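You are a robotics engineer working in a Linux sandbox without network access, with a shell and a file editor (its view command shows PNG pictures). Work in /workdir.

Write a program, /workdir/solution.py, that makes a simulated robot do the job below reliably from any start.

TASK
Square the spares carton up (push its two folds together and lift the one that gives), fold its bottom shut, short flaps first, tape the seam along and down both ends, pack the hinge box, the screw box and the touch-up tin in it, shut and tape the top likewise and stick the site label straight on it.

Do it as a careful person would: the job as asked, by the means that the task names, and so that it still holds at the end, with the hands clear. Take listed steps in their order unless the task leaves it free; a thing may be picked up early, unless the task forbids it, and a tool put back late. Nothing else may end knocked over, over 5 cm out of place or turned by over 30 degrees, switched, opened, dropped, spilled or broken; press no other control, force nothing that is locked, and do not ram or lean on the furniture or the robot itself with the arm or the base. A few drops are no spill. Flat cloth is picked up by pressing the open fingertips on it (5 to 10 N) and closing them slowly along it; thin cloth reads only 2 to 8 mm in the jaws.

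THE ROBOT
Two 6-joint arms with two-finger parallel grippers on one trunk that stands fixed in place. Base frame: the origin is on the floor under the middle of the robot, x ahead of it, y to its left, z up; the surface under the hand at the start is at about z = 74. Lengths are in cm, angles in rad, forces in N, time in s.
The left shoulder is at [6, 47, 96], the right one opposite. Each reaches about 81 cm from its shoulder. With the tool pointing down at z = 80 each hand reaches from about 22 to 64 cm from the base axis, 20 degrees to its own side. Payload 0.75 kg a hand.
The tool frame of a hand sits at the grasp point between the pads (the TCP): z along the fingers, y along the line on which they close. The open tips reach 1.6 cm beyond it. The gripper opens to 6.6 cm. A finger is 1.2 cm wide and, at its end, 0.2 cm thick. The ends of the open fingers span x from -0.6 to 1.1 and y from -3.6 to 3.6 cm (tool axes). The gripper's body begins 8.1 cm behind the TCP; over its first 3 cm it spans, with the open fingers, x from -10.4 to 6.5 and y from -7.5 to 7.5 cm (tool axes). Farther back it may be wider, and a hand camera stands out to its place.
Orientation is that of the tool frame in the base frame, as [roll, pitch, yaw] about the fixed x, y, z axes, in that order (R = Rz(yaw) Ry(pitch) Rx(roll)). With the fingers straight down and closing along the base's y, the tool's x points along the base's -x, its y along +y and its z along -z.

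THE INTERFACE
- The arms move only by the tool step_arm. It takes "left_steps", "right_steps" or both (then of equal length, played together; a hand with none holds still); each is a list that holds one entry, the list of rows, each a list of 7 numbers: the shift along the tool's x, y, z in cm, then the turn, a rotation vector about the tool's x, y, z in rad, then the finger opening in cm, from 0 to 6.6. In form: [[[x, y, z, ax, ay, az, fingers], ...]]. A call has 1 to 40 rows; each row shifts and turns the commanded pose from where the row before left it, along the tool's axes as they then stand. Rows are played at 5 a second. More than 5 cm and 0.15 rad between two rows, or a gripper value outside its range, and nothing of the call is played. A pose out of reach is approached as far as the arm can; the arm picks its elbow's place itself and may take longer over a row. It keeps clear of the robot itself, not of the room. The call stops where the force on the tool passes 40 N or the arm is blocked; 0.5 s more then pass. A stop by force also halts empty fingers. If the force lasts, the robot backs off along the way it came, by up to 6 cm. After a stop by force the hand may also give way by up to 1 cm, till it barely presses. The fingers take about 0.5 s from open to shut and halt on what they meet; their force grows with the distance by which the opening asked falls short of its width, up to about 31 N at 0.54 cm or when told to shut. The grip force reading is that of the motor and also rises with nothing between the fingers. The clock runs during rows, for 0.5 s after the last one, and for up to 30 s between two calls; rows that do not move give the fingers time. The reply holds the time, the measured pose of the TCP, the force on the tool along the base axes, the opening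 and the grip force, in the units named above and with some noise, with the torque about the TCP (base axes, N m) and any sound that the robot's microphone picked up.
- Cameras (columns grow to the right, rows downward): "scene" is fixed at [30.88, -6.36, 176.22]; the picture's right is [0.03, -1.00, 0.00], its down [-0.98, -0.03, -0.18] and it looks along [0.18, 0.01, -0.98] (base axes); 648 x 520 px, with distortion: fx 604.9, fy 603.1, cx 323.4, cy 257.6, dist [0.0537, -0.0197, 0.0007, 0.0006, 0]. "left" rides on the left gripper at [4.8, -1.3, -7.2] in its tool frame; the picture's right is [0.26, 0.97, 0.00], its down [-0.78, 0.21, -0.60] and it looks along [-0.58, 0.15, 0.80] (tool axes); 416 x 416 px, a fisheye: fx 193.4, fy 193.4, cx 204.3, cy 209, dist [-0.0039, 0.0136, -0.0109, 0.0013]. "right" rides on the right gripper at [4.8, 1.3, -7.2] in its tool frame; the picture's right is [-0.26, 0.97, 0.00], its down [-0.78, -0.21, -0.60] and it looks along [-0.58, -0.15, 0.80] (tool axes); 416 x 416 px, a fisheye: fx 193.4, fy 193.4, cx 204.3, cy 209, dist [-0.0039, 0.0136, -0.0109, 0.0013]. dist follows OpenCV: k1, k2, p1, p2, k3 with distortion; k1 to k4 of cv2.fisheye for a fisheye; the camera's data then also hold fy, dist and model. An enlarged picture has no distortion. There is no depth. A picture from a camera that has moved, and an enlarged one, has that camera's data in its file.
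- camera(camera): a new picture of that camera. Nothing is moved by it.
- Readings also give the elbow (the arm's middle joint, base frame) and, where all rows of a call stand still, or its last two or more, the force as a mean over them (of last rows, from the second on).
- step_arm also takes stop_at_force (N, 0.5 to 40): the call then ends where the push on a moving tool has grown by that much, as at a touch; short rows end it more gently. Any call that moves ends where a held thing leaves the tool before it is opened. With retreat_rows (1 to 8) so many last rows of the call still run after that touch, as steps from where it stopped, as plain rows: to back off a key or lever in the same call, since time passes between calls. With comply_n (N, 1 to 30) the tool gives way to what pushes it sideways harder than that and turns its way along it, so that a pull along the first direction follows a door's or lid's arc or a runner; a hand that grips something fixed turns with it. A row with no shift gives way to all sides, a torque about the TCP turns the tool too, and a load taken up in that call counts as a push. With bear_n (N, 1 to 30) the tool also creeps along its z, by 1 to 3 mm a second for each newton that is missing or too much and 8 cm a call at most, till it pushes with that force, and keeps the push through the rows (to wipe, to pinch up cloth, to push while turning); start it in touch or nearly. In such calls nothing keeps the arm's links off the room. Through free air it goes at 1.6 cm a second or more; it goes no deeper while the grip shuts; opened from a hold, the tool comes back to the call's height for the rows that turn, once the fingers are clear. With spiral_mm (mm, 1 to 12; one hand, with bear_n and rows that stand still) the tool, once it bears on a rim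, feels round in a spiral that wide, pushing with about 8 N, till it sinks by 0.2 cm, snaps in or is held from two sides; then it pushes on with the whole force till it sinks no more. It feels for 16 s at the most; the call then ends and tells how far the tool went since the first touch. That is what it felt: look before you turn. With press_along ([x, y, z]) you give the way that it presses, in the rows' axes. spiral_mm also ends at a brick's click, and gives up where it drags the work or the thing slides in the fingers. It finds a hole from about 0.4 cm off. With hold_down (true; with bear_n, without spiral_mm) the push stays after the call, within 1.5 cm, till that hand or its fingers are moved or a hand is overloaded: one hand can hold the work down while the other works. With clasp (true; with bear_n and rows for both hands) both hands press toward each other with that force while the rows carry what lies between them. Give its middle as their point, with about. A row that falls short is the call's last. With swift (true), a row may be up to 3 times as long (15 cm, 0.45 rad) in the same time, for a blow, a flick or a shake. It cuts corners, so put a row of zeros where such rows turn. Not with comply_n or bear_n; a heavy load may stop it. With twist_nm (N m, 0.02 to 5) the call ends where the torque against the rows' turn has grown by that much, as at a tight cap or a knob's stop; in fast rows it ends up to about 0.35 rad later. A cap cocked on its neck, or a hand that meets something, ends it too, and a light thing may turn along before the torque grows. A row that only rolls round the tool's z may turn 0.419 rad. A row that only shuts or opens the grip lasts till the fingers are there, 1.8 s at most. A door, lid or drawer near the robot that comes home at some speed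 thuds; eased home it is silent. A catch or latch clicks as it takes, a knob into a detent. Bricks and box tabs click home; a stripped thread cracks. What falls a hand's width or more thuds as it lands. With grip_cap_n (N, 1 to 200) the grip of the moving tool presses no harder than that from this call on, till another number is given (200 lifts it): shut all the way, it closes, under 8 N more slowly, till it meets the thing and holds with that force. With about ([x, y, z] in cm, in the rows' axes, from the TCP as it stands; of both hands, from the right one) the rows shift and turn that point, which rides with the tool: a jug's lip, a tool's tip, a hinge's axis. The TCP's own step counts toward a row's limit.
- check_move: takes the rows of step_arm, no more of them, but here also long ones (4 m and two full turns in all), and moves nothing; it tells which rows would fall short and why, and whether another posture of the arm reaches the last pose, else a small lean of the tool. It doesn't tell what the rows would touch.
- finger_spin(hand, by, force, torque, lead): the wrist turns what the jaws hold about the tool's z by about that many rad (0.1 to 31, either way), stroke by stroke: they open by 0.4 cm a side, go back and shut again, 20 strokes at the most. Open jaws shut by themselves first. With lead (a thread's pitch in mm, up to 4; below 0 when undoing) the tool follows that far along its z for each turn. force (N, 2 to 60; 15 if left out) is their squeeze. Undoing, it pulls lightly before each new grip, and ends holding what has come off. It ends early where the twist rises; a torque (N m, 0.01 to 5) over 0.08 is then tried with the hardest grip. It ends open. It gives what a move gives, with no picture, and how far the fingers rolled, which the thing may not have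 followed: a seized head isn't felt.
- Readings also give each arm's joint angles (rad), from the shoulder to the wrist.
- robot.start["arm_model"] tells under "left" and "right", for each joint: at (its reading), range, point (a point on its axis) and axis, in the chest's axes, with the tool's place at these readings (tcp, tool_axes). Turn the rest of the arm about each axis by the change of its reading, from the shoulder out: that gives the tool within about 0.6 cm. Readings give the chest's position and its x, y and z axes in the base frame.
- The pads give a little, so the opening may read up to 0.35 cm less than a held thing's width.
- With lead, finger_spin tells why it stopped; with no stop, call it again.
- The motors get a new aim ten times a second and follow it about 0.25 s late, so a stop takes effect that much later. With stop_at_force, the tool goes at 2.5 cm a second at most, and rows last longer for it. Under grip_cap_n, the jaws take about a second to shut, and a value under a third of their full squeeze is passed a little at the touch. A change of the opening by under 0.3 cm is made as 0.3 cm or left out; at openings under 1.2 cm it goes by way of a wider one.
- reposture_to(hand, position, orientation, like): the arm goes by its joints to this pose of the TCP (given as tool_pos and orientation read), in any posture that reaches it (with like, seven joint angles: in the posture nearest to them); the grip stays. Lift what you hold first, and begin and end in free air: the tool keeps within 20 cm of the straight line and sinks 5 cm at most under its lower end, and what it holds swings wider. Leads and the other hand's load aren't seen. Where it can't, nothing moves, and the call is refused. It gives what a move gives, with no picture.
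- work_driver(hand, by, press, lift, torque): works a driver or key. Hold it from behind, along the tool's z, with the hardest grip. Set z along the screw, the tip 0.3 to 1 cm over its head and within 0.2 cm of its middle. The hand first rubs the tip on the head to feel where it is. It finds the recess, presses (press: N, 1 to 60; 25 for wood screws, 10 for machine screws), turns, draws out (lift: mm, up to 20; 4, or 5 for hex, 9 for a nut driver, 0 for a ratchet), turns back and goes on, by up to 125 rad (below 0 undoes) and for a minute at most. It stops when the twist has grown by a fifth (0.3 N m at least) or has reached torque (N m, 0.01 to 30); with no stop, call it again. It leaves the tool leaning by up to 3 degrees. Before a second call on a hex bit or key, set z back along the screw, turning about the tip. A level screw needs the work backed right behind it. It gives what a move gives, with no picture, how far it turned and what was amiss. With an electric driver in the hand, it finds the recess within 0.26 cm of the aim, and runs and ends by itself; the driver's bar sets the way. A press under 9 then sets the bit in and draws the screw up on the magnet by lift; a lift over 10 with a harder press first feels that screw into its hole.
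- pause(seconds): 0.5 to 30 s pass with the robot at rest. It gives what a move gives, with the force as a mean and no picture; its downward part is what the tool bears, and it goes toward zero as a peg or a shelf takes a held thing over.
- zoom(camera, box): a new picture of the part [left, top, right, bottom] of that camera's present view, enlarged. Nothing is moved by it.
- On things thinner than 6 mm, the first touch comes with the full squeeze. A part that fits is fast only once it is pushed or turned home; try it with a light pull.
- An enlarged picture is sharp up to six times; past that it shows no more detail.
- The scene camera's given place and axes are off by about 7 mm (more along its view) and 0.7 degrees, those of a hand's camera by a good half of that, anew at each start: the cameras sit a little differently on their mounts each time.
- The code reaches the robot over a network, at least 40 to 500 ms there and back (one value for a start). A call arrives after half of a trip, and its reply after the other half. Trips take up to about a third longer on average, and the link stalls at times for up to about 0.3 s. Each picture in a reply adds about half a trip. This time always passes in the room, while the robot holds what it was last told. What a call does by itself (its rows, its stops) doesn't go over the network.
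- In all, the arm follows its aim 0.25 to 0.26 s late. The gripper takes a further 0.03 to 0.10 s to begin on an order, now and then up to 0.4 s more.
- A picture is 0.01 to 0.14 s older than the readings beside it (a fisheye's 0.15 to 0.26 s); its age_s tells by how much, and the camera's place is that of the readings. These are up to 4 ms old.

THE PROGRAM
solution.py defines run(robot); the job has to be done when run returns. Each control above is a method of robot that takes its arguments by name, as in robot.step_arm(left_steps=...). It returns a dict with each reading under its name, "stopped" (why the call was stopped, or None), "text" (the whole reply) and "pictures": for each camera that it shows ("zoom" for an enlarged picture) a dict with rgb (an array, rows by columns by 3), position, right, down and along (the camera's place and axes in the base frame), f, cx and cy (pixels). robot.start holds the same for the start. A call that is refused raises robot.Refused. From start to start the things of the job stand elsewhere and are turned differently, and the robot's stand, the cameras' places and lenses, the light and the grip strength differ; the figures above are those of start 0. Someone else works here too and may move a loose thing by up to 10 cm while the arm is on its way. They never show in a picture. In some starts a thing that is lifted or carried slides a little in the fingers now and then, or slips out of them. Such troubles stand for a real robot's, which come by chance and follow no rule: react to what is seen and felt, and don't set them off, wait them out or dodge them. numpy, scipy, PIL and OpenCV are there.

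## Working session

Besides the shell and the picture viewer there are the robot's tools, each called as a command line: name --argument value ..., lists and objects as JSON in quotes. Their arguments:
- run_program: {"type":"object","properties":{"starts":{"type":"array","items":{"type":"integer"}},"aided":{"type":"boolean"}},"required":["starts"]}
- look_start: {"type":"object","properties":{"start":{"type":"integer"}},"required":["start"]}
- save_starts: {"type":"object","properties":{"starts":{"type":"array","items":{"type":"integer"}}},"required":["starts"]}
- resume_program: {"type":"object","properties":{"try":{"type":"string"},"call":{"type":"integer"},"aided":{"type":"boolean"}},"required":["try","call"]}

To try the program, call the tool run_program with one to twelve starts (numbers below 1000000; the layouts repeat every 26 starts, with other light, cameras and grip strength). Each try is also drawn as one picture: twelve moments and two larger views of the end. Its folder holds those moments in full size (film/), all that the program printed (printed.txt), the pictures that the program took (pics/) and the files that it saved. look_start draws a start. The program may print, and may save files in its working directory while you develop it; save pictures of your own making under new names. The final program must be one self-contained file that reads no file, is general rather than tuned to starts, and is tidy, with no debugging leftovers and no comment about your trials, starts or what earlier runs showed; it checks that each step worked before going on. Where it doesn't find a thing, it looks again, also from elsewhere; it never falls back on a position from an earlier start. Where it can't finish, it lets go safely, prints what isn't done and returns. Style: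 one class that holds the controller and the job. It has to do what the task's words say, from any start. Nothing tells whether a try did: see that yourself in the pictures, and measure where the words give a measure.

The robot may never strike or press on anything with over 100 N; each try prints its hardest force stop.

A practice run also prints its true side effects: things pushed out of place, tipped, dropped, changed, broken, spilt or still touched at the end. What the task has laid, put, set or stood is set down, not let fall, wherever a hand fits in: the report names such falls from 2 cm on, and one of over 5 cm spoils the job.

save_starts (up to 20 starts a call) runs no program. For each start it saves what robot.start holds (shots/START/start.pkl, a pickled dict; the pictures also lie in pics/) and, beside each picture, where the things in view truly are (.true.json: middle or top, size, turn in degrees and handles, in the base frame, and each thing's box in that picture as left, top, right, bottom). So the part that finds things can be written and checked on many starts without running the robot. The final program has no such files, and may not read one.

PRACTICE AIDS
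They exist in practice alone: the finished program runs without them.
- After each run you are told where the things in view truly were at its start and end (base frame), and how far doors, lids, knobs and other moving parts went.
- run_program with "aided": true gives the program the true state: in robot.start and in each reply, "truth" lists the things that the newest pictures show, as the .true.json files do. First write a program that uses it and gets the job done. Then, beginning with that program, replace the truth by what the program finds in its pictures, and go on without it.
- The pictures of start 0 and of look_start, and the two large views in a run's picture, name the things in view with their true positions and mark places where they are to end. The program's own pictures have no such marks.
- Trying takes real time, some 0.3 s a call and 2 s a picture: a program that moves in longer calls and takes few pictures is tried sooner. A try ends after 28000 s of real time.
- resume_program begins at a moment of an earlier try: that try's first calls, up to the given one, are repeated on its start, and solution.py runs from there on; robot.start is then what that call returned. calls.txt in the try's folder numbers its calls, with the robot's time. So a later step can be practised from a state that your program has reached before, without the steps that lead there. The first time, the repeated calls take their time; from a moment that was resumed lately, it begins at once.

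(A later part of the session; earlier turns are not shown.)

View /tmp/m0.png

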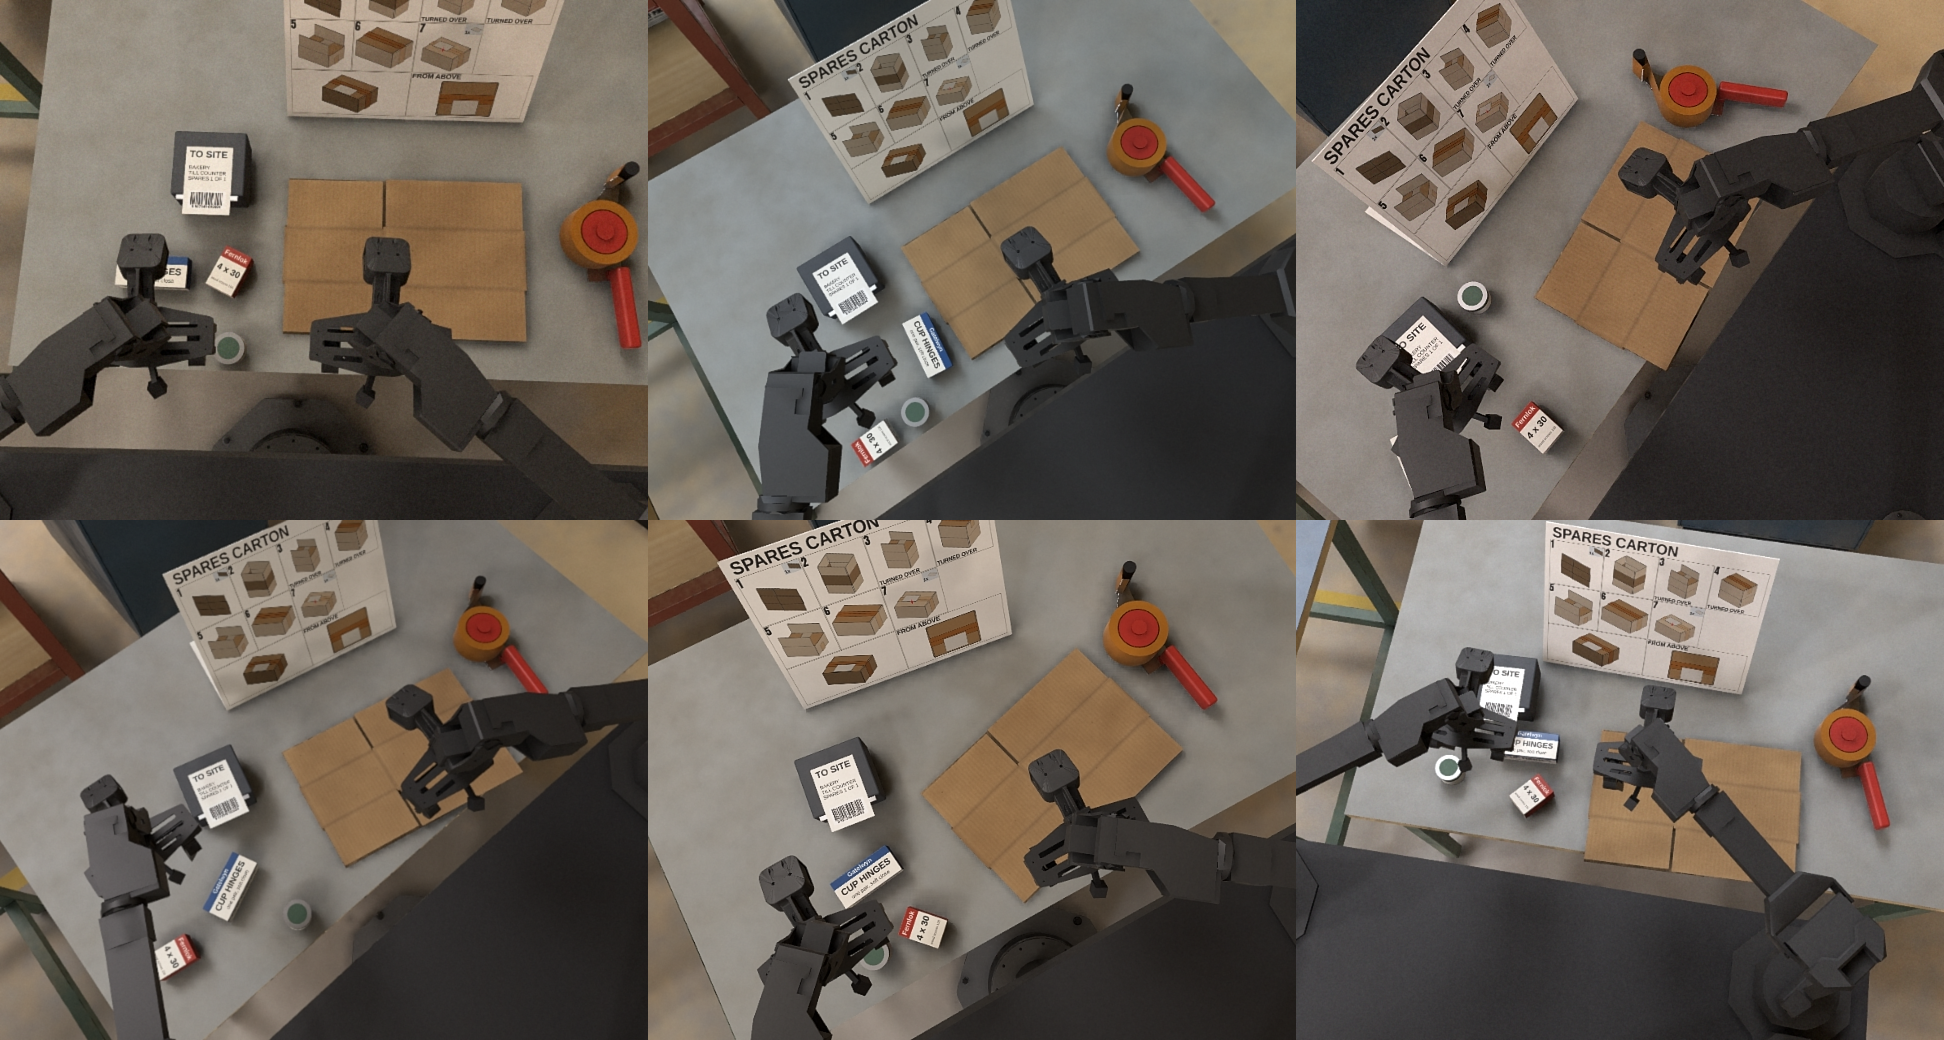

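View /tmp/m1.png

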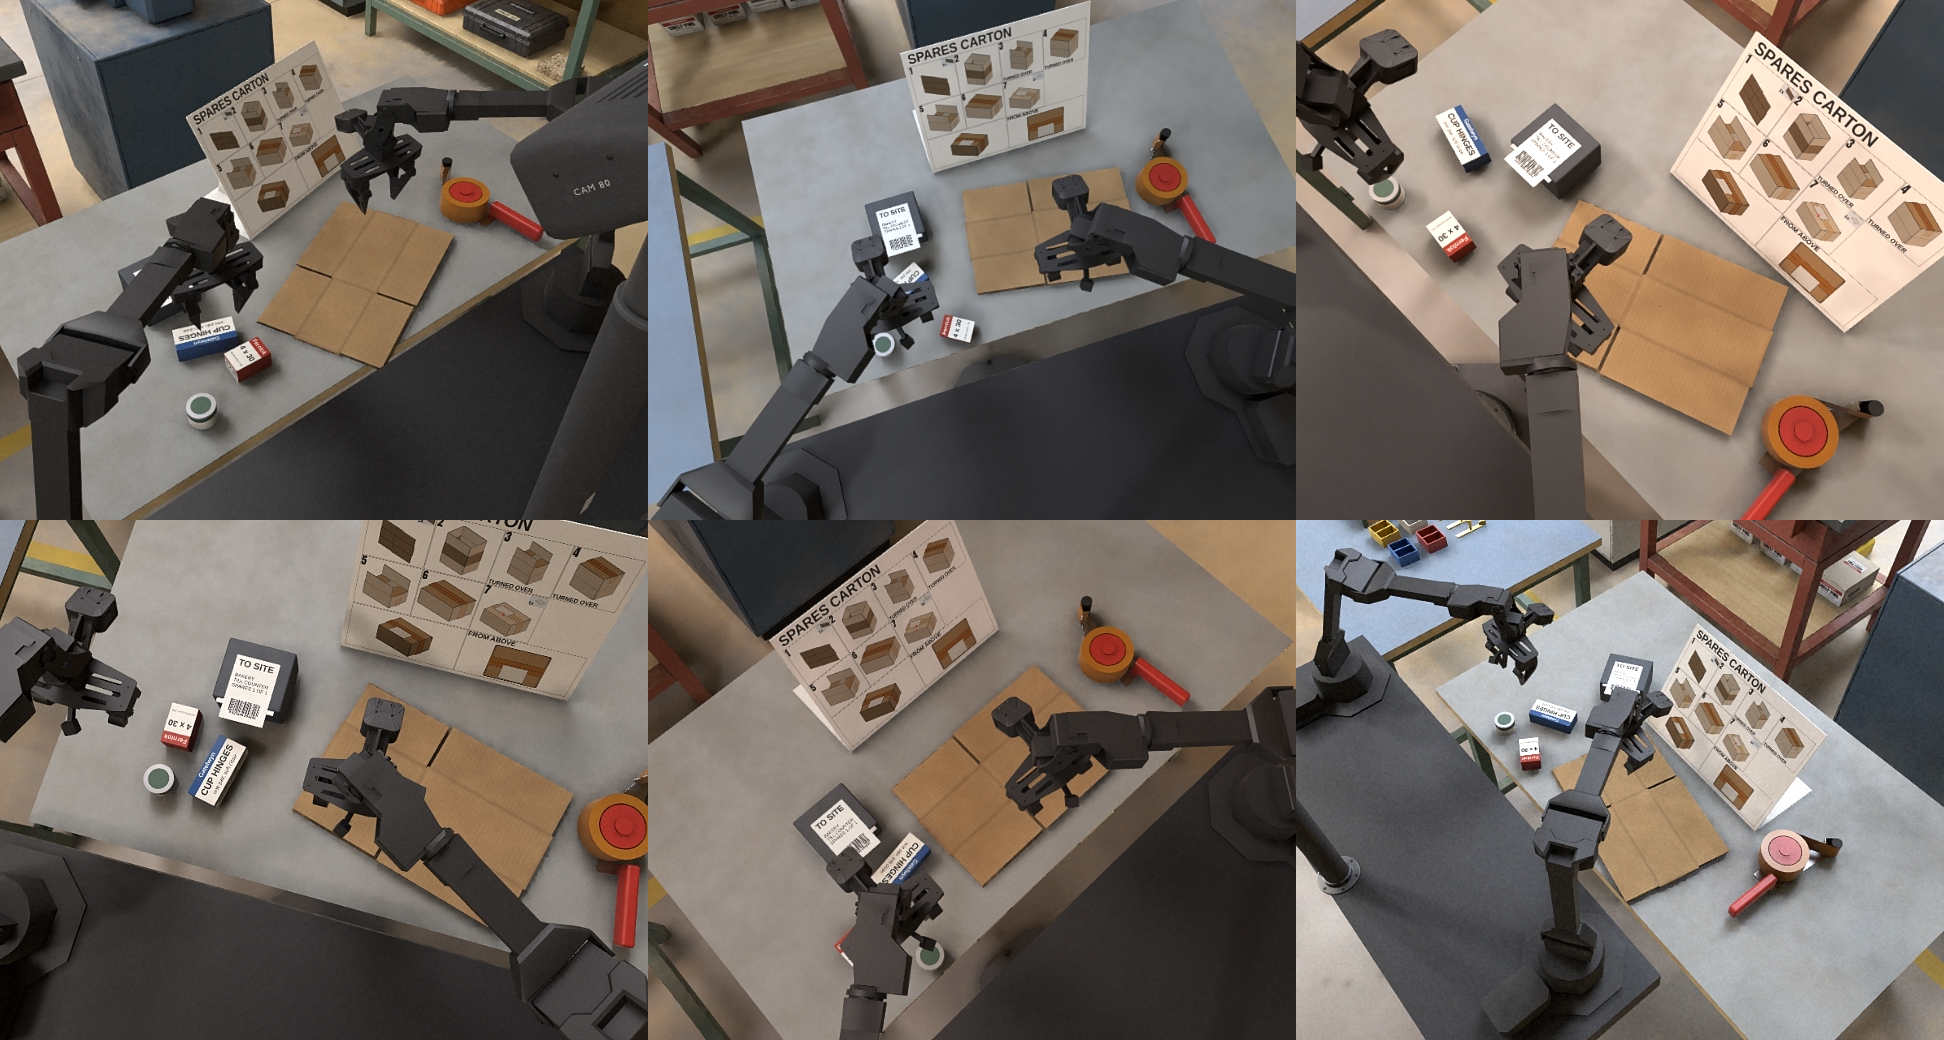

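run_program --starts '[1,6,8,11]' --aided true

```text
start 1: the program ran to its end; ended at 1 s after 7 calls; force stops 0; side effects: none; picture: runs/003_start1/film.png
truly, at the start (base frame, cm): hinge box middle [38.5, 15.8, 75.8], turned 174.0 degrees; spares carton inside top [40.5, -1.5, 82.8], turned -90.0 degrees; screw box middle [28.6, 33.2, 75.9], turned 3.0 degrees; touch-up tin middle [29.2, 24.1, 76.0], turned 175.0 degrees; site label middle [55.5, 23.0, 81.5], turned -90.0 degrees; spares carton left bottom flap middle [36.0, 2.0, 74.9], turned to 0.0 degrees (shut 90.0, open 0.0); spares carton front bottom flap middle [35.6, -1.5, 74.2], turned to 0.0 degrees (shut 90.0, open 0.0); label feeder middle [58.1, 23.0, 77.7], turned -90.0 degrees; spares carton left wall middle [45.0, 2.0, 74.9], turned to 2.0 degrees (shut 90.0, open 0.0); spares carton back bottom flap middle [35.6, -18.5, 75.2], turned to 0.0 degrees (shut 90.0, open 0.0); spares carton back wall middle [45.0, -18.5, 75.2], turned to 178.0 degrees (shut 90.0, open 0.0); spares carton left top flap middle [54.0, 2.0, 74.9], turned to 0.0 degrees (shut 90.0, open 0.0); spares carton front top flap middle [54.4, -1.5, 74.2], turned to 0.0 degrees (shut 90.0, open 0.0); spares carton back top flap middle [54.4, -18.5, 75.2], turned to 0.0 degrees (shut 90.0, open 0.0)
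truly, at the end (base frame, cm): hinge box middle [38.5, 15.8, 75.8], turned 174.0 degrees; spares carton inside top [40.5, -1.5, 82.8], turned -90.0 degrees; screw box middle [28.6, 33.2, 75.9], turned 3.0 degrees; touch-up tin middle [29.2, 24.1, 76.0], turned 175.0 degrees; site label middle [55.5, 23.0, 81.5], turned -90.0 degrees; spares carton left bottom flap middle [36.0, 2.0, 74.9], turned to 0.0 degrees (shut 90.0, open 0.0); spares carton front bottom flap middle [35.6, -1.5, 74.2], turned to 0.0 degrees (shut 90.0, open 0.0); label feeder middle [58.1, 23.0, 77.7], turned -90.0 degrees; spares carton left wall middle [45.0, 2.0, 74.9], turned to 2.0 degrees (shut 90.0, open 0.0); spares carton back bottom flap middle [35.6, -18.5, 75.2], turned to 0.0 degrees (shut 90.0, open 0.0); spares carton back wall middle [45.0, -18.5, 75.2], turned to 178.0 degrees (shut 90.0, open 0.0); spares carton left top flap middle [54.0, 2.0, 74.9], turned to 0.0 degrees (shut 90.0, open 0.0); spares carton front top flap middle [54.4, -1.5, 74.2], turned to 0.0 degrees (shut 90.0, open 0.0); spares carton back top flap middle [54.4, -18.5, 75.2], turned to 0.0 degrees (shut 90.0, open 0.0)
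truly, parts that move: spares carton left bottom flap turns from 90 (shut) to 0 (open) degrees: 0 at the start, 0 to 0 on the way, 0 at the end; spares carton front bottom flap turns from 90 (shut) to 0 (open) degrees: 0 at the start, 0 to 0 on the way, 0 at the end; spares carton left wall turns from 90 (shut) to 0 (open) degrees: 2 at the start, 2 to 2 on the way, 2 at the end; spares carton back bottom flap turns from 90 (shut) to 0 (open) degrees: 0 at the start, 0 to 0 on the way, 0 at the end; spares carton back wall turns from 90 (shut) to 0 (open) degrees: 178 at the start, 178 to 178 on the way, 178 at the end; spares carton left top flap turns from 90 (shut) to 0 (open) degrees: 0 at the start, 0 to 0 on the way, 0 at the end; spares carton front top flap turns from 90 (shut) to 0 (open) degrees: 0 at the start, 0 to 0 on the way, 0 at the end; spares carton back top flap turns from 90 (shut) to 0 (open) degrees: 0 at the start, 0 to 0 on the way, 0 at the end
'turns', 'axis': [0.0, -1.0, 0.0], 'pivot': [50.1, -1.5, 74.2], 'now': 0.0, 'shut_open': [90.0, 0.0]}
{'name': 'spares carton back top flap', 'centre': [54.4, -18.5, 75.2], 'handles': [[57.9, -18.5, 75.2]], 'moves': 'turns', 'axis': [0.0, 1.0, 0.0], 'pivot': [50.1, -18.5, 75.2], 'now': 0.0, 'shut_open': [90.0, 0.0]}
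(np.float64(29.0), np.float64(11.0), np.float64(176.0))
{'position': array([ 28.58,  10.87, 176.07]), 'right': array([-0.5426, -0.84  ,  0.    ]), 'down': array([-0.8203,  0.5299, -0.2151]), 'along': array([ 0.1806, -0.1167, -0.9766]), 'f': 1263.5, 'cx': 456.4, 'cy': 645.2, 'age_s': 0.034, 'rgb': (520, 648, 3)} 2.50 times; it has an f, cx and cy of its own
{'position': array([ 28.58,  10.87, 176.07]), 'right': array([-0.5426, -0.84  ,  0.    ]), 'down': array([-0.8203,  0.5299, -0.2151]), 'along': array([ 0.1806, -0.1167, -0.9766]), 'f': 2352.4, 'cx': 848.6, 'cy': 1013.9, 'age_s': 0.023, 'rgb': (520, 648, 3)} 4.66 times; it has an f, cx and cy of its own
{'position': array([ 28.58,  10.87, 176.07]), 'right': array([-0.5426, -0.84  ,  0.    ]), 'down': array([-0.8203,  0.5299, -0.2151]), 'along': array([ 0.1806, -0.1167, -0.9766]), 'f': 2347.0, 'cx': 293.7, 'cy': 1196.5, 'age_s': 0.036, 'rgb': (520, 648, 3)} 4.65 times; it has an f, cx and cy of its own
{'position': array([ 28.58,  10.87, 176.07]), 'right': array([-0.5426, -0.84  ,  0.    ]), 'down': array([-0.8203,  0.5299, -0.2151]), 'along': array([ 0.1806, -0.1167, -0.9766]), 'f': 1725.2, 'cx': 454.5, 'cy': 627.0, 'age_s': 0.029, 'rgb': (520, 648, 3)} 3.42 times; it has an f, cx and cy of its own
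{'position': array([ 28.58,  10.87, 176.07]), 'right': array([-0.5426, -0.84  ,  0.    ]), 'down': array([-0.8203,  0.5299, -0.2151]), 'along': array([ 0.1806, -0.1167, -0.9766]), 'f': 1756.7, 'cx': -334.9, 'cy': 649.3, 'age_s': 0.031, 'rgb': (520, 648, 3)} 3.48 times; it has an f, cx and cy of its own
{'position': array([ 28.58,  10.87, 176.07]), 'right': array([-0.5426, -0.84  ,  0.    ]), 'down': array([-0.8203,  0.5299, -0.2151]), 'along': array([ 0.1806, -0.1167, -0.9766]), 'f': 3764.6, 'cx': -870.1, 'cy': 1354.5, 'age_s': 0.024, 'rgb': (520, 648, 3)} 7.46 times; it has an f, cx and cy of its own
{'position': array([ 28.58,  10.87, 176.07]), 'right': array([-0.5426, -0.84  ,  0.    ]), 'down': array([-0.8203,  0.5299, -0.2151]), 'along': array([ 0.1806, -0.1167, -0.9766]), 'f': 2380.7, 'cx': 926.7, 'cy': 154.2, 'age_s': 0.026, 'rgb': (520, 648, 3)} 4.72 times; it has an f, cx and cy of its own

start 6: the program ran to its end; ended at 0 s after 3 calls; force stops 0; side effects: none; picture: runs/003_start6/film.png
truly, at the start (base frame, cm): spares carton middle [39.3, -18.7, 74.2], turned -63.0 degrees; hinge box middle [47.2, 8.5, 75.8], turned 71.0 degrees; spares carton inside top [35.3, -20.7, 82.8], turned -63.0 degrees; screw box middle [38.0, 4.7, 75.9], turned 178.0 degrees; touch-up tin middle [33.2, 17.1, 76.0], turned 60.0 degrees; site label middle [60.2, 9.5, 81.5], turned -90.0 degrees; spares carton front bottom flap middle [30.9, -23.0, 74.2], turned to 0.0 degrees (shut 90.0, open 0.0); spares carton left wall middle [37.7, -15.6, 74.9], turned to 2.0 degrees (shut 90.0, open 0.0); spares carton left bottom flap middle [29.7, -19.7, 74.9], turned to 0.0 degrees (shut 90.0, open 0.0); spares carton back wall middle [47.0, -33.9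, 75.2], turned to 178.0 degrees (shut 90.0, open 0.0); spares carton back bottom flap middle [38.6, -38.1, 75.2], turned to 0.0 degrees (shut 90.0, open 0.0); spares carton front top flap middle [47.6, -14.5, 74.2], turned to 0.0 degrees (shut 90.0, open 0.0); spares carton left top flap middle [45.7, -11.5, 74.9], turned to 0.0 degrees (shut 90.0, open 0.0); spares carton back top flap middle [55.3, -29.6, 75.2], turned to 0.0 degrees (shut 90.0, open 0.0); label feeder middle [62.8, 9.5, 77.7], turned -90.0 degrees; red tape gun middle [42.5, -60.5, 76.9], turned 6.0 degrees
truly, at the end (base frame, cm): spares carton middle [39.3, -18.7, 74.2], turned -63.0 degrees; hinge box middle [47.2, 8.5, 75.8], turned 71.0 degrees; spares carton inside top [35.3, -20.7, 82.8], turned -63.0 degrees; screw box middle [38.0, 4.7, 75.9], turned 178.0 degrees; touch-up tin middle [33.2, 17.1, 76.0], turned 60.0 degrees; site label middle [60.2, 9.5, 81.5], turned -90.0 degrees; spares carton front bottom flap middle [30.9, -23.0, 74.2], turned to 0.0 degrees (shut 90.0, open 0.0); spares carton left wall middle [37.7, -15.6, 74.9], turned to 2.0 degrees (shut 90.0, open 0.0); spares carton left bottom flap middle [29.7, -19.7, 74.9], turned to 0.0 degrees (shut 90.0, open 0.0); spares carton back wall middle [47.0, -33.9, 75.2], turned to 178.0 degrees (shut 90.0, open 0.0); spares carton back bottom flap middle [38.6, -38.1, 75.2], turned to 0.0 degrees (shut 90.0, open 0.0); spares carton front top flap middle [47.6, -14.5, 74.2], turned to 0.0 degrees (shut 90.0, open 0.0); spares carton left top flap middle [45.7, -11.5, 74.9], turned to 0.0 degrees (shut 90.0, open 0.0); spares carton back top flap middle [55.3, -29.6, 75.2], turned to 0.0 degrees (shut 90.0, open 0.0);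 label feeder middle [62.8, 9.5, 77.7], turned -90.0 degrees; red tape gun middle [42.5, -60.5, 76.9], turned 6.0 degrees
truly, parts that move: spares carton front bottom flap turns from 90 (shut) to 0 (open) degrees: 0 at the start, 0 to 0 on the way, 0 at the end; spares carton left wall turns from 90 (shut) to 0 (open) degrees: 2 at the start, 2 to 2 on the way, 2 at the end; spares carton left bottom flap turns from 90 (shut) to 0 (open) degrees: 0 at the start, 0 to 0 on the way, 0 at the end; spares carton back wall turns from 90 (shut) to 0 (open) degrees: 178 at the start, 178 to 178 on the way, 178 at the end; spares carton back bottom flap turns from 90 (shut) to 0 (open) degrees: 0 at the start, 0 to 0 on the way, 0 at the end; spares carton front top flap turns from 90 (shut) to 0 (open) degrees: 0 at the start, 0 to 0 on the way, 0 at the end; spares carton left top flap turns from 90 (shut) to 0 (open) degrees: 0 at the start, 0 to 0 on the way, 0 at the end; spares carton back top flap turns from 90 (shut) to 0 (open) degrees: 0 at the start, 0 to 0 on the way, 0 at the end
.7, -19.7, 74.9], 'handles': [[27.8, -23.7, 75.0]], 'moves': 'turns', 'axis': [0.45, -0.89, 0.03], 'pivot': [33.5, -17.7, 74.9], 'now': 0.0, 'shut_open': [90.0, 0.0]}
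{'name': 'spares carton back wall', 'centre': [47.0, -33.9, 75.2], 'moves': 'turns', 'axis': [-0.89, -0.45, 0.0], 'pivot': [52.4, -44.6, 75.0], 'now': 178.0, 'shut_open': [90.0, 0.0]}
{'name': 'spares carton back bottom flap', 'centre': [38.6, -38.1, 75.2], 'handles': [[37.3, -43.2, 75.2]], 'moves': 'turns', 'axis': [0.45, -0.89, 0.0], 'pivot': [42.4, -36.2, 75.2], 'now': 0.0, 'shut_open': [90.0, 0.0]}
{'name': 'spares carton front top flap', 'centre': [47.6, -14.5, 74.2], 'handles': [[50.7, -12.9, 74.2]], 'moves': 'turns', 'axis': [0.45, -0.89, 0.0], 'pivot': [43.8, -16.4, 74.2], 'now': 0.0, 'shut_open': [90.0, 0.0]}
{'name': 'spares carton left top flap', 'centre': [45.7, -11.5, 74.9], 'handles': [[48.8, -9.9, 74.9]], 'moves': 'turns', 'axis': [-0.45, 0.89, -0.03], 'pivot': [41.8, -13.5, 74.9], 'now': 0.0, 'shut_open': [90.0, 0.0]}
{'name': 'spares carton back top flap', 'centre': [55.3, -29.6, 75.2], 'handles': [[58.4, -28.0, 75.2]], 'moves': 'turns', 'axis': [-0.45, 0.89, 0.0], 'pivot': [51.5, -31.6, 75.2], 'now': 0.0, 'shut_open': [90.0, 0.0]}
{'name': 'label feeder', 'centre': [62.8, 9.5, 77.7], 'size': [12.0, 11.8, 7.5], 'yaw': -90.0, 'tilt': 0, 'foot_top_z': [74.0, 81.5]}
{'name': 'red tape gun', 'centre': [42.5, -60.5, 76.9], 'size': [30.7, 12.5, 5.8], 'yaw': 6.0, 'tilt': 0, 'foot_top_z': [74.0, 79.8], 'handles': [[33.4, -63.1, 76.9]]}
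(np.float64(-34.0), np.float64(39.0), np.float64(179.0))
{'position': array([-33.89,  38.6 , 178.7 ]), 'right': array([-0.5939, -0.8045,  0.    ]), 'down': array([-0.5631,  0.4157, -0.7142]), 'along': array([ 0.5746, -0.4242, -0.6999]), 'f': 1643.8, 'cx': 450.0, 'cy': 537.6, 'age_s': 0.037, 'rgb': (520, 648, 3)} 2.37 times; it has an f, cx and cy of its own
{'position': array([-33.89,  38.6 , 178.7 ]), 'right': array([-0.5939, -0.8045,  0.    ]), 'down': array([-0.5631,  0.4157, -0.7142]), 'along': array([ 0.5746, -0.4242, -0.6999]), 'f': 3007.6, 'cx': -415.4, 'cy': 509.4, 'age_s': 0.05, 'rgb': (520, 648, 3)} 4.33 times; it has an f, cx and cy of its own
{'position': array([-33.89,  38.6 , 178.7 ]), 'right': array([-0.5939, -0.8045,  0.    ]), 'down': array([-0.5631,  0.4157, -0.7142]), 'along': array([ 0.5746, -0.4242, -0.6999]), 'f': 6011.1, 'cx': -854.8, 'cy': 931.8, 'age_s': 0.04, 'rgb': (520, 648, 3)} 8.66 times; it has an f, cx and cy of its own

start 8: the program ran to its end; ended at 0 s after 4 calls; force stops 0; side effects: none; picture: runs/003_start8/film.png
truly, at the start (base frame, cm): spares carton middle [44.9, -9.4, 74.2], turned -71.0 degrees; hinge box middle [46.7, 29.8, 75.8], turned -106.0 degrees; spares carton inside top [40.7, -10.9, 82.8], turned -71.0 degrees; screw box middle [32.3, 16.5, 75.9], turned 173.0 degrees; touch-up tin middle [29.8, 31.0, 76.0], turned -164.0 degrees; site label middle [53.5, 14.7, 81.5], turned -91.0 degrees; spares carton left bottom flap middle [35.2, -9.1, 74.9], turned to 0.0 degrees (shut 90.0, open 0.0); spares carton front bottom flap middle [36.0, -12.5, 74.2], turned to 0.0 degrees (shut 90.0, open 0.0); spares carton left wall middle [43.7, -6.1, 74.9], turned to 2.0 degrees (shut 90.0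, open 0.0); spares carton back bottom flap middle [41.7, -28.5, 75.2], turned to 0.0 degrees (shut 90.0, open 0.0); spares carton back wall middle [50.5, -25.4, 75.2], turned to 178.0 degrees (shut 90.0, open 0.0); spares carton left top flap middle [52.2, -3.1, 74.9], turned to 0.0 degrees (shut 90.0, open 0.0); spares carton front top flap middle [53.7, -6.2, 74.2], turned to 0.0 degrees (shut 90.0, open 0.0); spares carton back top flap middle [59.4, -22.3, 75.2], turned to 0.0 degrees (shut 90.0, open 0.0); label feeder middle [56.1, 14.6, 77.7], turned -91.0 degrees
truly, at the end (base frame, cm): spares carton middle [44.9, -9.4, 74.2], turned -71.0 degrees; hinge box middle [46.7, 29.8, 75.8], turned -106.0 degrees; spares carton inside top [40.7, -10.9, 82.8], turned -71.0 degrees; screw box middle [32.3, 16.5, 75.9], turned 173.0 degrees; touch-up tin middle [29.8, 31.0, 76.0], turned -164.0 degrees; site label middle [53.5, 14.7, 81.5], turned -91.0 degrees; spares carton left bottom flap middle [35.2, -9.1, 74.9], turned to 0.0 degrees (shut 90.0, open 0.0); spares carton front bottom flap middle [36.0, -12.5, 74.2], turned to 0.0 degrees (shut 90.0, open 0.0); spares carton left wall middle [43.7, -6.1, 74.9], turned to 2.0 degrees (shut 90.0, open 0.0); spares carton back bottom flap middle [41.7, -28.5, 75.2], turned to 0.0 degrees (shut 90.0, open 0.0); spares carton back wall middle [50.5, -25.4, 75.2], turned to 178.0 degrees (shut 90.0, open 0.0); spares carton left top flap middle [52.2, -3.1, 74.9], turned to 0.0 degrees (shut 90.0, open 0.0); spares carton front top flap middle [53.7, -6.2, 74.2], turned to 0.0 degrees (shut 90.0, open 0.0); spares carton back top flap middle [59.4, -22.3, 75.2], turned to 0.0 degrees (shut 90.0, open 0.0); label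 feeder middle [56.1, 14.6, 77.7], turned -91.0 degrees
truly, parts that move: spares carton left bottom flap turns from 90 (shut) to 0 (open) degrees: 0 at the start, 0 to 0 on the way, 0 at the end; spares carton front bottom flap turns from 90 (shut) to 0 (open) degrees: 0 at the start, 0 to 0 on the way, 0 at the end; spares carton left wall turns from 90 (shut) to 0 (open) degrees: 2 at the start, 2 to 2 on the way, 2 at the end; spares carton back bottom flap turns from 90 (shut) to 0 (open) degrees: 0 at the start, 0 to 0 on the way, 0 at the end; spares carton back wall turns from 90 (shut) to 0 (open) degrees: 178 at the start, 178 to 178 on the way, 178 at the end; spares carton left top flap turns from 90 (shut) to 0 (open) degrees: 0 at the start, 0 to 0 on the way, 0 at the end; spares carton front top flap turns from 90 (shut) to 0 (open) degrees: 0 at the start, 0 to 0 on the way, 0 at the end; spares carton back top flap turns from 90 (shut) to 0 (open) degrees: 0 at the start, 0 to 0 on the way, 0 at the end
 2.0, 'shut_open': [90.0, 0.0]}
{'name': 'spares carton back bottom flap', 'centre': [41.7, -28.5, 75.2], 'handles': [[39.7, -33.4, 75.2]], 'moves': 'turns', 'axis': [0.33, -0.94, 0.0], 'pivot': [45.8, -27.1, 75.2], 'now': 0.0, 'shut_open': [90.0, 0.0]}
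{'name': 'spares carton back wall', 'centre': [50.5, -25.4, 75.2], 'moves': 'turns', 'axis': [-0.94, -0.33, 0.0], 'pivot': [54.5, -36.7, 75.0], 'now': 178.0, 'shut_open': [90.0, 0.0]}
{'name': 'spares carton left top flap', 'centre': [52.2, -3.1, 74.9], 'handles': [[55.5, -1.9, 74.9]], 'moves': 'turns', 'axis': [-0.33, 0.94, -0.03], 'pivot': [48.1, -4.5, 74.9], 'now': 0.0, 'shut_open': [90.0, 0.0]}
{'name': 'spares carton front top flap', 'centre': [53.7, -6.2, 74.2], 'handles': [[57.0, -5.1, 74.2]], 'moves': 'turns', 'axis': [0.33, -0.94, 0.0], 'pivot': [49.6, -7.7, 74.2], 'now': 0.0, 'shut_open': [90.0, 0.0]}
{'name': 'spares carton back top flap', 'centre': [59.4, -22.3, 75.2], 'handles': [[62.7, -21.1, 75.2]], 'moves': 'turns', 'axis': [-0.33, 0.94, 0.0], 'pivot': [55.3, -23.7, 75.2], 'now': 0.0, 'shut_open': [90.0, 0.0]}
{'name': 'label feeder', 'centre': [56.1, 14.6, 77.7], 'size': [12.0, 11.8, 7.5], 'yaw': -91.0, 'tilt': 0, 'foot_top_z': [74.0, 81.5]}
(np.float64(27.0), np.float64(-30.0), np.float64(176.0))
{'position': array([ 26.75, -29.58, 176.08]), 'right': array([ 0.7042, -0.71  ,  0.    ]), 'down': array([-0.6777, -0.6722, -0.2981]), 'along': array([ 0.2116,  0.2099, -0.9545]), 'f': 977.2, 'cx': 114.1, 'cy': 385.2, 'age_s': 0.119, 'rgb': (520, 648, 3)} 1.63 times; it has an f, cx and cy of its own
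{'position': array([ 26.75, -29.58, 176.08]), 'right': array([ 0.7042, -0.71  ,  0.    ]), 'down': array([-0.6777, -0.6722, -0.2981]), 'along': array([ 0.2116,  0.2099, -0.9545]), 'f': 2096.7, 'cx': -354.4, 'cy': -388.8, 'age_s': 0.132, 'rgb': (520, 648, 3)} 3.50 times; it has an f, cx and cy of its own
{'position': array([ 26.75, -29.58, 176.08]), 'right': array([ 0.7042, -0.71  ,  0.    ]), 'down': array([-0.6777, -0.6722, -0.2981]), 'along': array([ 0.2116,  0.2099, -0.9545]), 'f': 4479.3, 'cx': -1420.8, 'cy': -904.4, 'age_s': 0.121, 'rgb': (520, 648, 3)} 7.47 times; it has an f, cx and cy of its own
{'position': array([ 26.75, -29.58, 176.08]), 'right': array([ 0.7042, -0.71  ,  0.    ]), 'down': array([-0.6777, -0.6722, -0.2981]), 'along': array([ 0.2116,  0.2099, -0.9545]), 'f': 2600.3, 'cx': 598.2, 'cy': 726.0, 'age_s': 0.101, 'rgb': (520, 648, 3)} 4.33 times; it has an f, cx and cy of its own

start 11: the program ran to its end; ended at 0 s after 3 calls; force stops 0; side effects: none; picture: runs/003_start11/film.png
truly, at the start (base frame, cm): hinge box middle [43.4, 10.5, 75.8], turned 118.0 degrees; spares carton inside top [39.6, -15.2, 82.8], turned -102.0 degrees; screw box middle [31.7, 4.6, 75.9], turned 148.0 degrees; touch-up tin middle [32.2, 16.3, 76.0], turned 82.0 degrees; site label middle [62.6, 4.6, 81.5], turned -55.0 degrees; spares carton back bottom flap middle [31.3, -30.8, 75.2], turned to 0.0 degrees (shut 90.0, open 0.0); spares carton back wall middle [40.5, -32.8, 75.2], turned to 178.0 degrees (shut 90.0, open 0.0); spares carton right bottom flap middle [30.9, -34.3, 74.5], turned to -0.0 degrees (shut 90.0, open 0.0); spares carton front bottom flap middle [34.8, -14.2, 74.2], turned to 0.0 degrees (shut 90.0, open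 0.0); spares carton right wall middle [39.7, -36.2, 74.5], turned to 2.0 degrees (shut 90.0, open 0.0); spares carton left bottom flap middle [35.9, -10.9, 74.9], turned to 0.0 degrees (shut 90.0, open 0.0); spares carton left wall middle [44.7, -12.7, 74.9], turned to 2.0 degrees (shut 90.0, open 0.0); spares carton back top flap middle [49.6, -34.7, 75.2], turned to 0.0 degrees (shut 90.0, open 0.0); spares carton front top flap middle [53.2, -18.1, 74.2], turned to 0.0 degrees (shut 90.0, open 0.0); spares carton left top flap middle [53.5, -14.6, 74.9], turned to 0.0 degrees (shut 90.0, open 0.0); carton leaflet middle [70.5, -26.5, 87.3], turned -92.0 degrees
truly, at the end (base frame, cm): hinge box middle [43.4, 10.5, 75.8], turned 118.0 degrees; spares carton inside top [39.6, -15.2, 82.8], turned -102.0 degrees; screw box middle [31.7, 4.6, 75.9], turned 148.0 degrees; touch-up tin middle [32.2, 16.3, 76.0], turned 82.0 degrees; site label middle [62.6, 4.6, 81.5], turned -55.0 degrees; spares carton back bottom flap middle [31.3, -30.8, 75.2], turned to 0.0 degrees (shut 90.0, open 0.0); spares carton back wall middle [40.5, -32.8, 75.2], turned to 178.0 degrees (shut 90.0, open 0.0); spares carton right bottom flap middle [30.9, -34.3, 74.5], turned to -0.0 degrees (shut 90.0, open 0.0); spares carton front bottom flap middle [34.8, -14.2, 74.2], turned to 0.0 degrees (shut 90.0, open 0.0); spares carton right wall middle [39.7, -36.2, 74.5], turned to 2.0 degrees (shut 90.0, open 0.0); spares carton left bottom flap middle [35.9, -10.9, 74.9], turned to 0.0 degrees (shut 90.0, open 0.0); spares carton left wall middle [44.7, -12.7, 74.9], turned to 2.0 degrees (shut 90.0, open 0.0); spares carton back top flap middle [49.6, -34.7, 75.2], turned to 0.0 degrees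 (shut 90.0, open 0.0); spares carton front top flap middle [53.2, -18.1, 74.2], turned to 0.0 degrees (shut 90.0, open 0.0); spares carton left top flap middle [53.5, -14.6, 74.9], turned to 0.0 degrees (shut 90.0, open 0.0); carton leaflet middle [70.5, -26.5, 87.3], turned -92.0 degrees
truly, parts that move: spares carton back bottom flap turns from 90 (shut) to 0 (open) degrees: 0 at the start, 0 to 0 on the way, 0 at the end; spares carton back wall turns from 90 (shut) to 0 (open) degrees: 178 at the start, 178 to 178 on the way, 178 at the end; spares carton right bottom flap turns from 90 (shut) to 0 (open) degrees: -0 at the start, -0 to -0 on the way, -0 at the end; spares carton front bottom flap turns from 90 (shut) to 0 (open) degrees: 0 at the start, 0 to 0 on the way, 0 at the end; spares carton right wall turns from 90 (shut) to 0 (open) degrees: 2 at the start, 2 to 2 on the way, 2 at the end; spares carton left bottom flap turns from 90 (shut) to 0 (open) degrees: 0 at the start, 0 to 0 on the way, 0 at the end; spares carton left wall turns from 90 (shut) to 0 (open) degrees: 2 at the start, 2 to 2 on the way, 2 at the end; spares carton back top flap turns from 90 (shut) to 0 (open) degrees: 0 at the start, 0 to 0 on the way, 0 at the end
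'handles': [[32.2, -9.7, 74.2]], 'moves': 'turns', 'axis': [0.21, 0.98, 0.0], 'pivot': [39.1, -15.1, 74.2], 'now': 0.0, 'shut_open': [90.0, 0.0]}
{'name': 'spares carton right wall', 'centre': [39.7, -36.2, 74.5], 'moves': 'turns', 'axis': [-0.98, 0.21, 0.0], 'pivot': [41.5, -27.9, 74.3], 'now': 2.0, 'shut_open': [90.0, 0.0]}
{'name': 'spares carton left bottom flap', 'centre': [35.9, -10.9, 74.9], 'handles': [[32.0, -12.8, 75.0]], 'moves': 'turns', 'axis': [-0.21, -0.98, 0.03], 'pivot': [40.2, -11.8, 74.9], 'now': 0.0, 'shut_open': [90.0, 0.0]}
{'name': 'spares carton left wall', 'centre': [44.7, -12.7, 74.9], 'moves': 'turns', 'axis': [-0.98, 0.21, 0.0], 'pivot': [43.0, -21.1, 75.0], 'now': 2.0, 'shut_open': [90.0, 0.0]}
{'name': 'spares carton back top flap', 'centre': [49.6, -34.7, 75.2], 'handles': [[53.0, -35.5, 75.2]], 'moves': 'turns', 'axis': [0.21, 0.98, 0.0], 'pivot': [45.4, -33.8, 75.2], 'now': 0.0, 'shut_open': [90.0, 0.0]}
{'name': 'spares carton front top flap', 'centre': [53.2, -18.1, 74.2], 'handles': [[56.6, -18.9, 74.2]], 'moves': 'turns', 'axis': [-0.21, -0.98, 0.0], 'pivot': [49.0, -17.2, 74.2], 'now': 0.0, 'shut_open': [90.0, 0.0]}
{'name': 'spares carton left top flap', 'centre': [53.5, -14.6, 74.9], 'handles': [[56.9, -15.3, 74.9]], 'moves': 'turns', 'axis': [0.21, 0.98, -0.03], 'pivot': [49.3, -13.7, 74.9], 'now': 0.0, 'shut_open': [90.0, 0.0]}
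{'name': 'carton leaflet', 'centre': [70.5, -26.5, 87.3], 'size': [42.0, 19.3, 26.5], 'yaw': -92.0, 'tilt': 0, 'foot_top_z': [74.0, 100.5]}
(np.float64(-15.0), np.float64(-88.0), np.float64(220.0))
{'position': array([-15.46, -88.01, 220.31]), 'right': array([ 0.7714, -0.6364,  0.    ]), 'down': array([-0.5299, -0.6423, -0.5537]), 'along': array([ 0.3524,  0.4271, -0.8327]), 'f': 1568.0, 'cx': 28.4, 'cy': 378.4, 'age_s': 0.034, 'rgb': (520, 648, 3)} 2.26 times; it has an f, cx and cy of its own
{'position': array([-15.46, -88.01, 220.31]), 'right': array([ 0.7714, -0.6364,  0.    ]), 'down': array([-0.5299, -0.6423, -0.5537]), 'along': array([ 0.3524,  0.4271, -0.8327]), 'f': 3007.6, 'cx': -393.5, 'cy': -139.6, 'age_s': 0.031, 'rgb': (520, 648, 3)} 4.33 times; it has an f, cx and cy of its own
{'position': array([-15.46, -88.01, 220.31]), 'right': array([ 0.7714, -0.6364,  0.    ]), 'down': array([-0.5299, -0.6423, -0.5537]), 'along': array([ 0.3524,  0.4271, -0.8327]), 'f': 4511.4, 'cx': 248.8, 'cy': 894.8, 'age_s': 0.027, 'rgb': (520, 648, 3)} 6.50 times; it has an f, cx and cy of its own
```

```bash
cd /workdir; ls runs/003_start1 runs/003_start*/pics | head -80; cat > /workdir/mont.py <<'EOF'
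import sys,cv2,numpy as np
def mont(files,out,cols=3,scale=1.0,label=True):
    ims=[]
    for f in files:
        im=cv2.imread(f) if isinstance(f,str) else f
        if scale!=1: im=cv2.resize(im,None,fx=scale,fy=scale,interpolation=cv2.INTER_AREA if scale<1 else cv2.INTER_CUBIC)
        if label and isinstance(f,str):
            im=im.copy(); cv2.putText(im,f.split('/')[-1][:-4],(3,14),0,0.5,(0,255,255),1)
        ims.append(im)
    h=max(i.shape[0] for i in ims); w=max(i.shape[1] for i in ims)
    rows=(len(ims)+cols-1)//cols
    M=np.zeros((rows*h,cols*w,3),np.uint8)
    for k,i in enumerate(ims):
        M[k//cols*h:k//cols*h+i.shape[0],k%cols*w:k%cols*w+i.shape[1]]=i
    cv2.imwrite(out,M)
if __name__=='__main__':
    mont(sys.argv[4:],sys.argv[1],int(sys.argv[2]),float(sys.argv[3]))
EOF
python3 mont.py /tmp/a.png 3 1 $(ls runs/003_start1/pics/*zoom*.png | head -6); python3 mont.py /tmp/b.png 3 1 $(ls runs/003_start6/pics/*zoom*.png | tail -2) $(ls runs/003_start8/pics/*zoom*.png | tail -3)  $(ls runs/003_start11/pics/*zoom*.png | tail -2) $(ls runs/003_start1/pics/*zoom*.png | tail -1) $(ls runs/003_start8/pics/*zoom*.png | head -1)
```

```text
runs/003_start1:
calls.txt
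film
film.png
pics
printed.txt
solution.py

runs/003_start1/pics:
000_left.json
000_left.png
000_right.json
000_right.png
000_scene.json
000_scene.png
001_zoom.json
001_zoom.png
002_zoom.json
002_zoom.png
003_zoom.json
003_zoom.png
004_zoom.json
004_zoom.png
005_zoom.json
005_zoom.png
006_zoom.json
006_zoom.png
007_zoom.json
007_zoom.png

runs/003_start11/pics:
000_left.json
000_left.png
000_right.json
000_right.png
000_scene.json
000_scene.png
001_zoom.json
001_zoom.png
002_zoom.json
002_zoom.png
003_zoom.json
003_zoom.png

runs/003_start6/pics:
000_left.json
000_left.png
000_right.json
000_right.png
000_scene.json
000_scene.png
001_zoom.json
001_zoom.png
002_zoom.json
002_zoom.png
003_zoom.json
003_zoom.png

runs/003_start8/pics:
000_left.json
000_left.png
000_right.json
000_right.png
000_scene.json
000_scene.png
001_zoom.json
001_zoom.png
002_zoom.json
002_zoom.png
003_zoom.json
003_zoom.png
004_zoom.json
004_zoom.png
```

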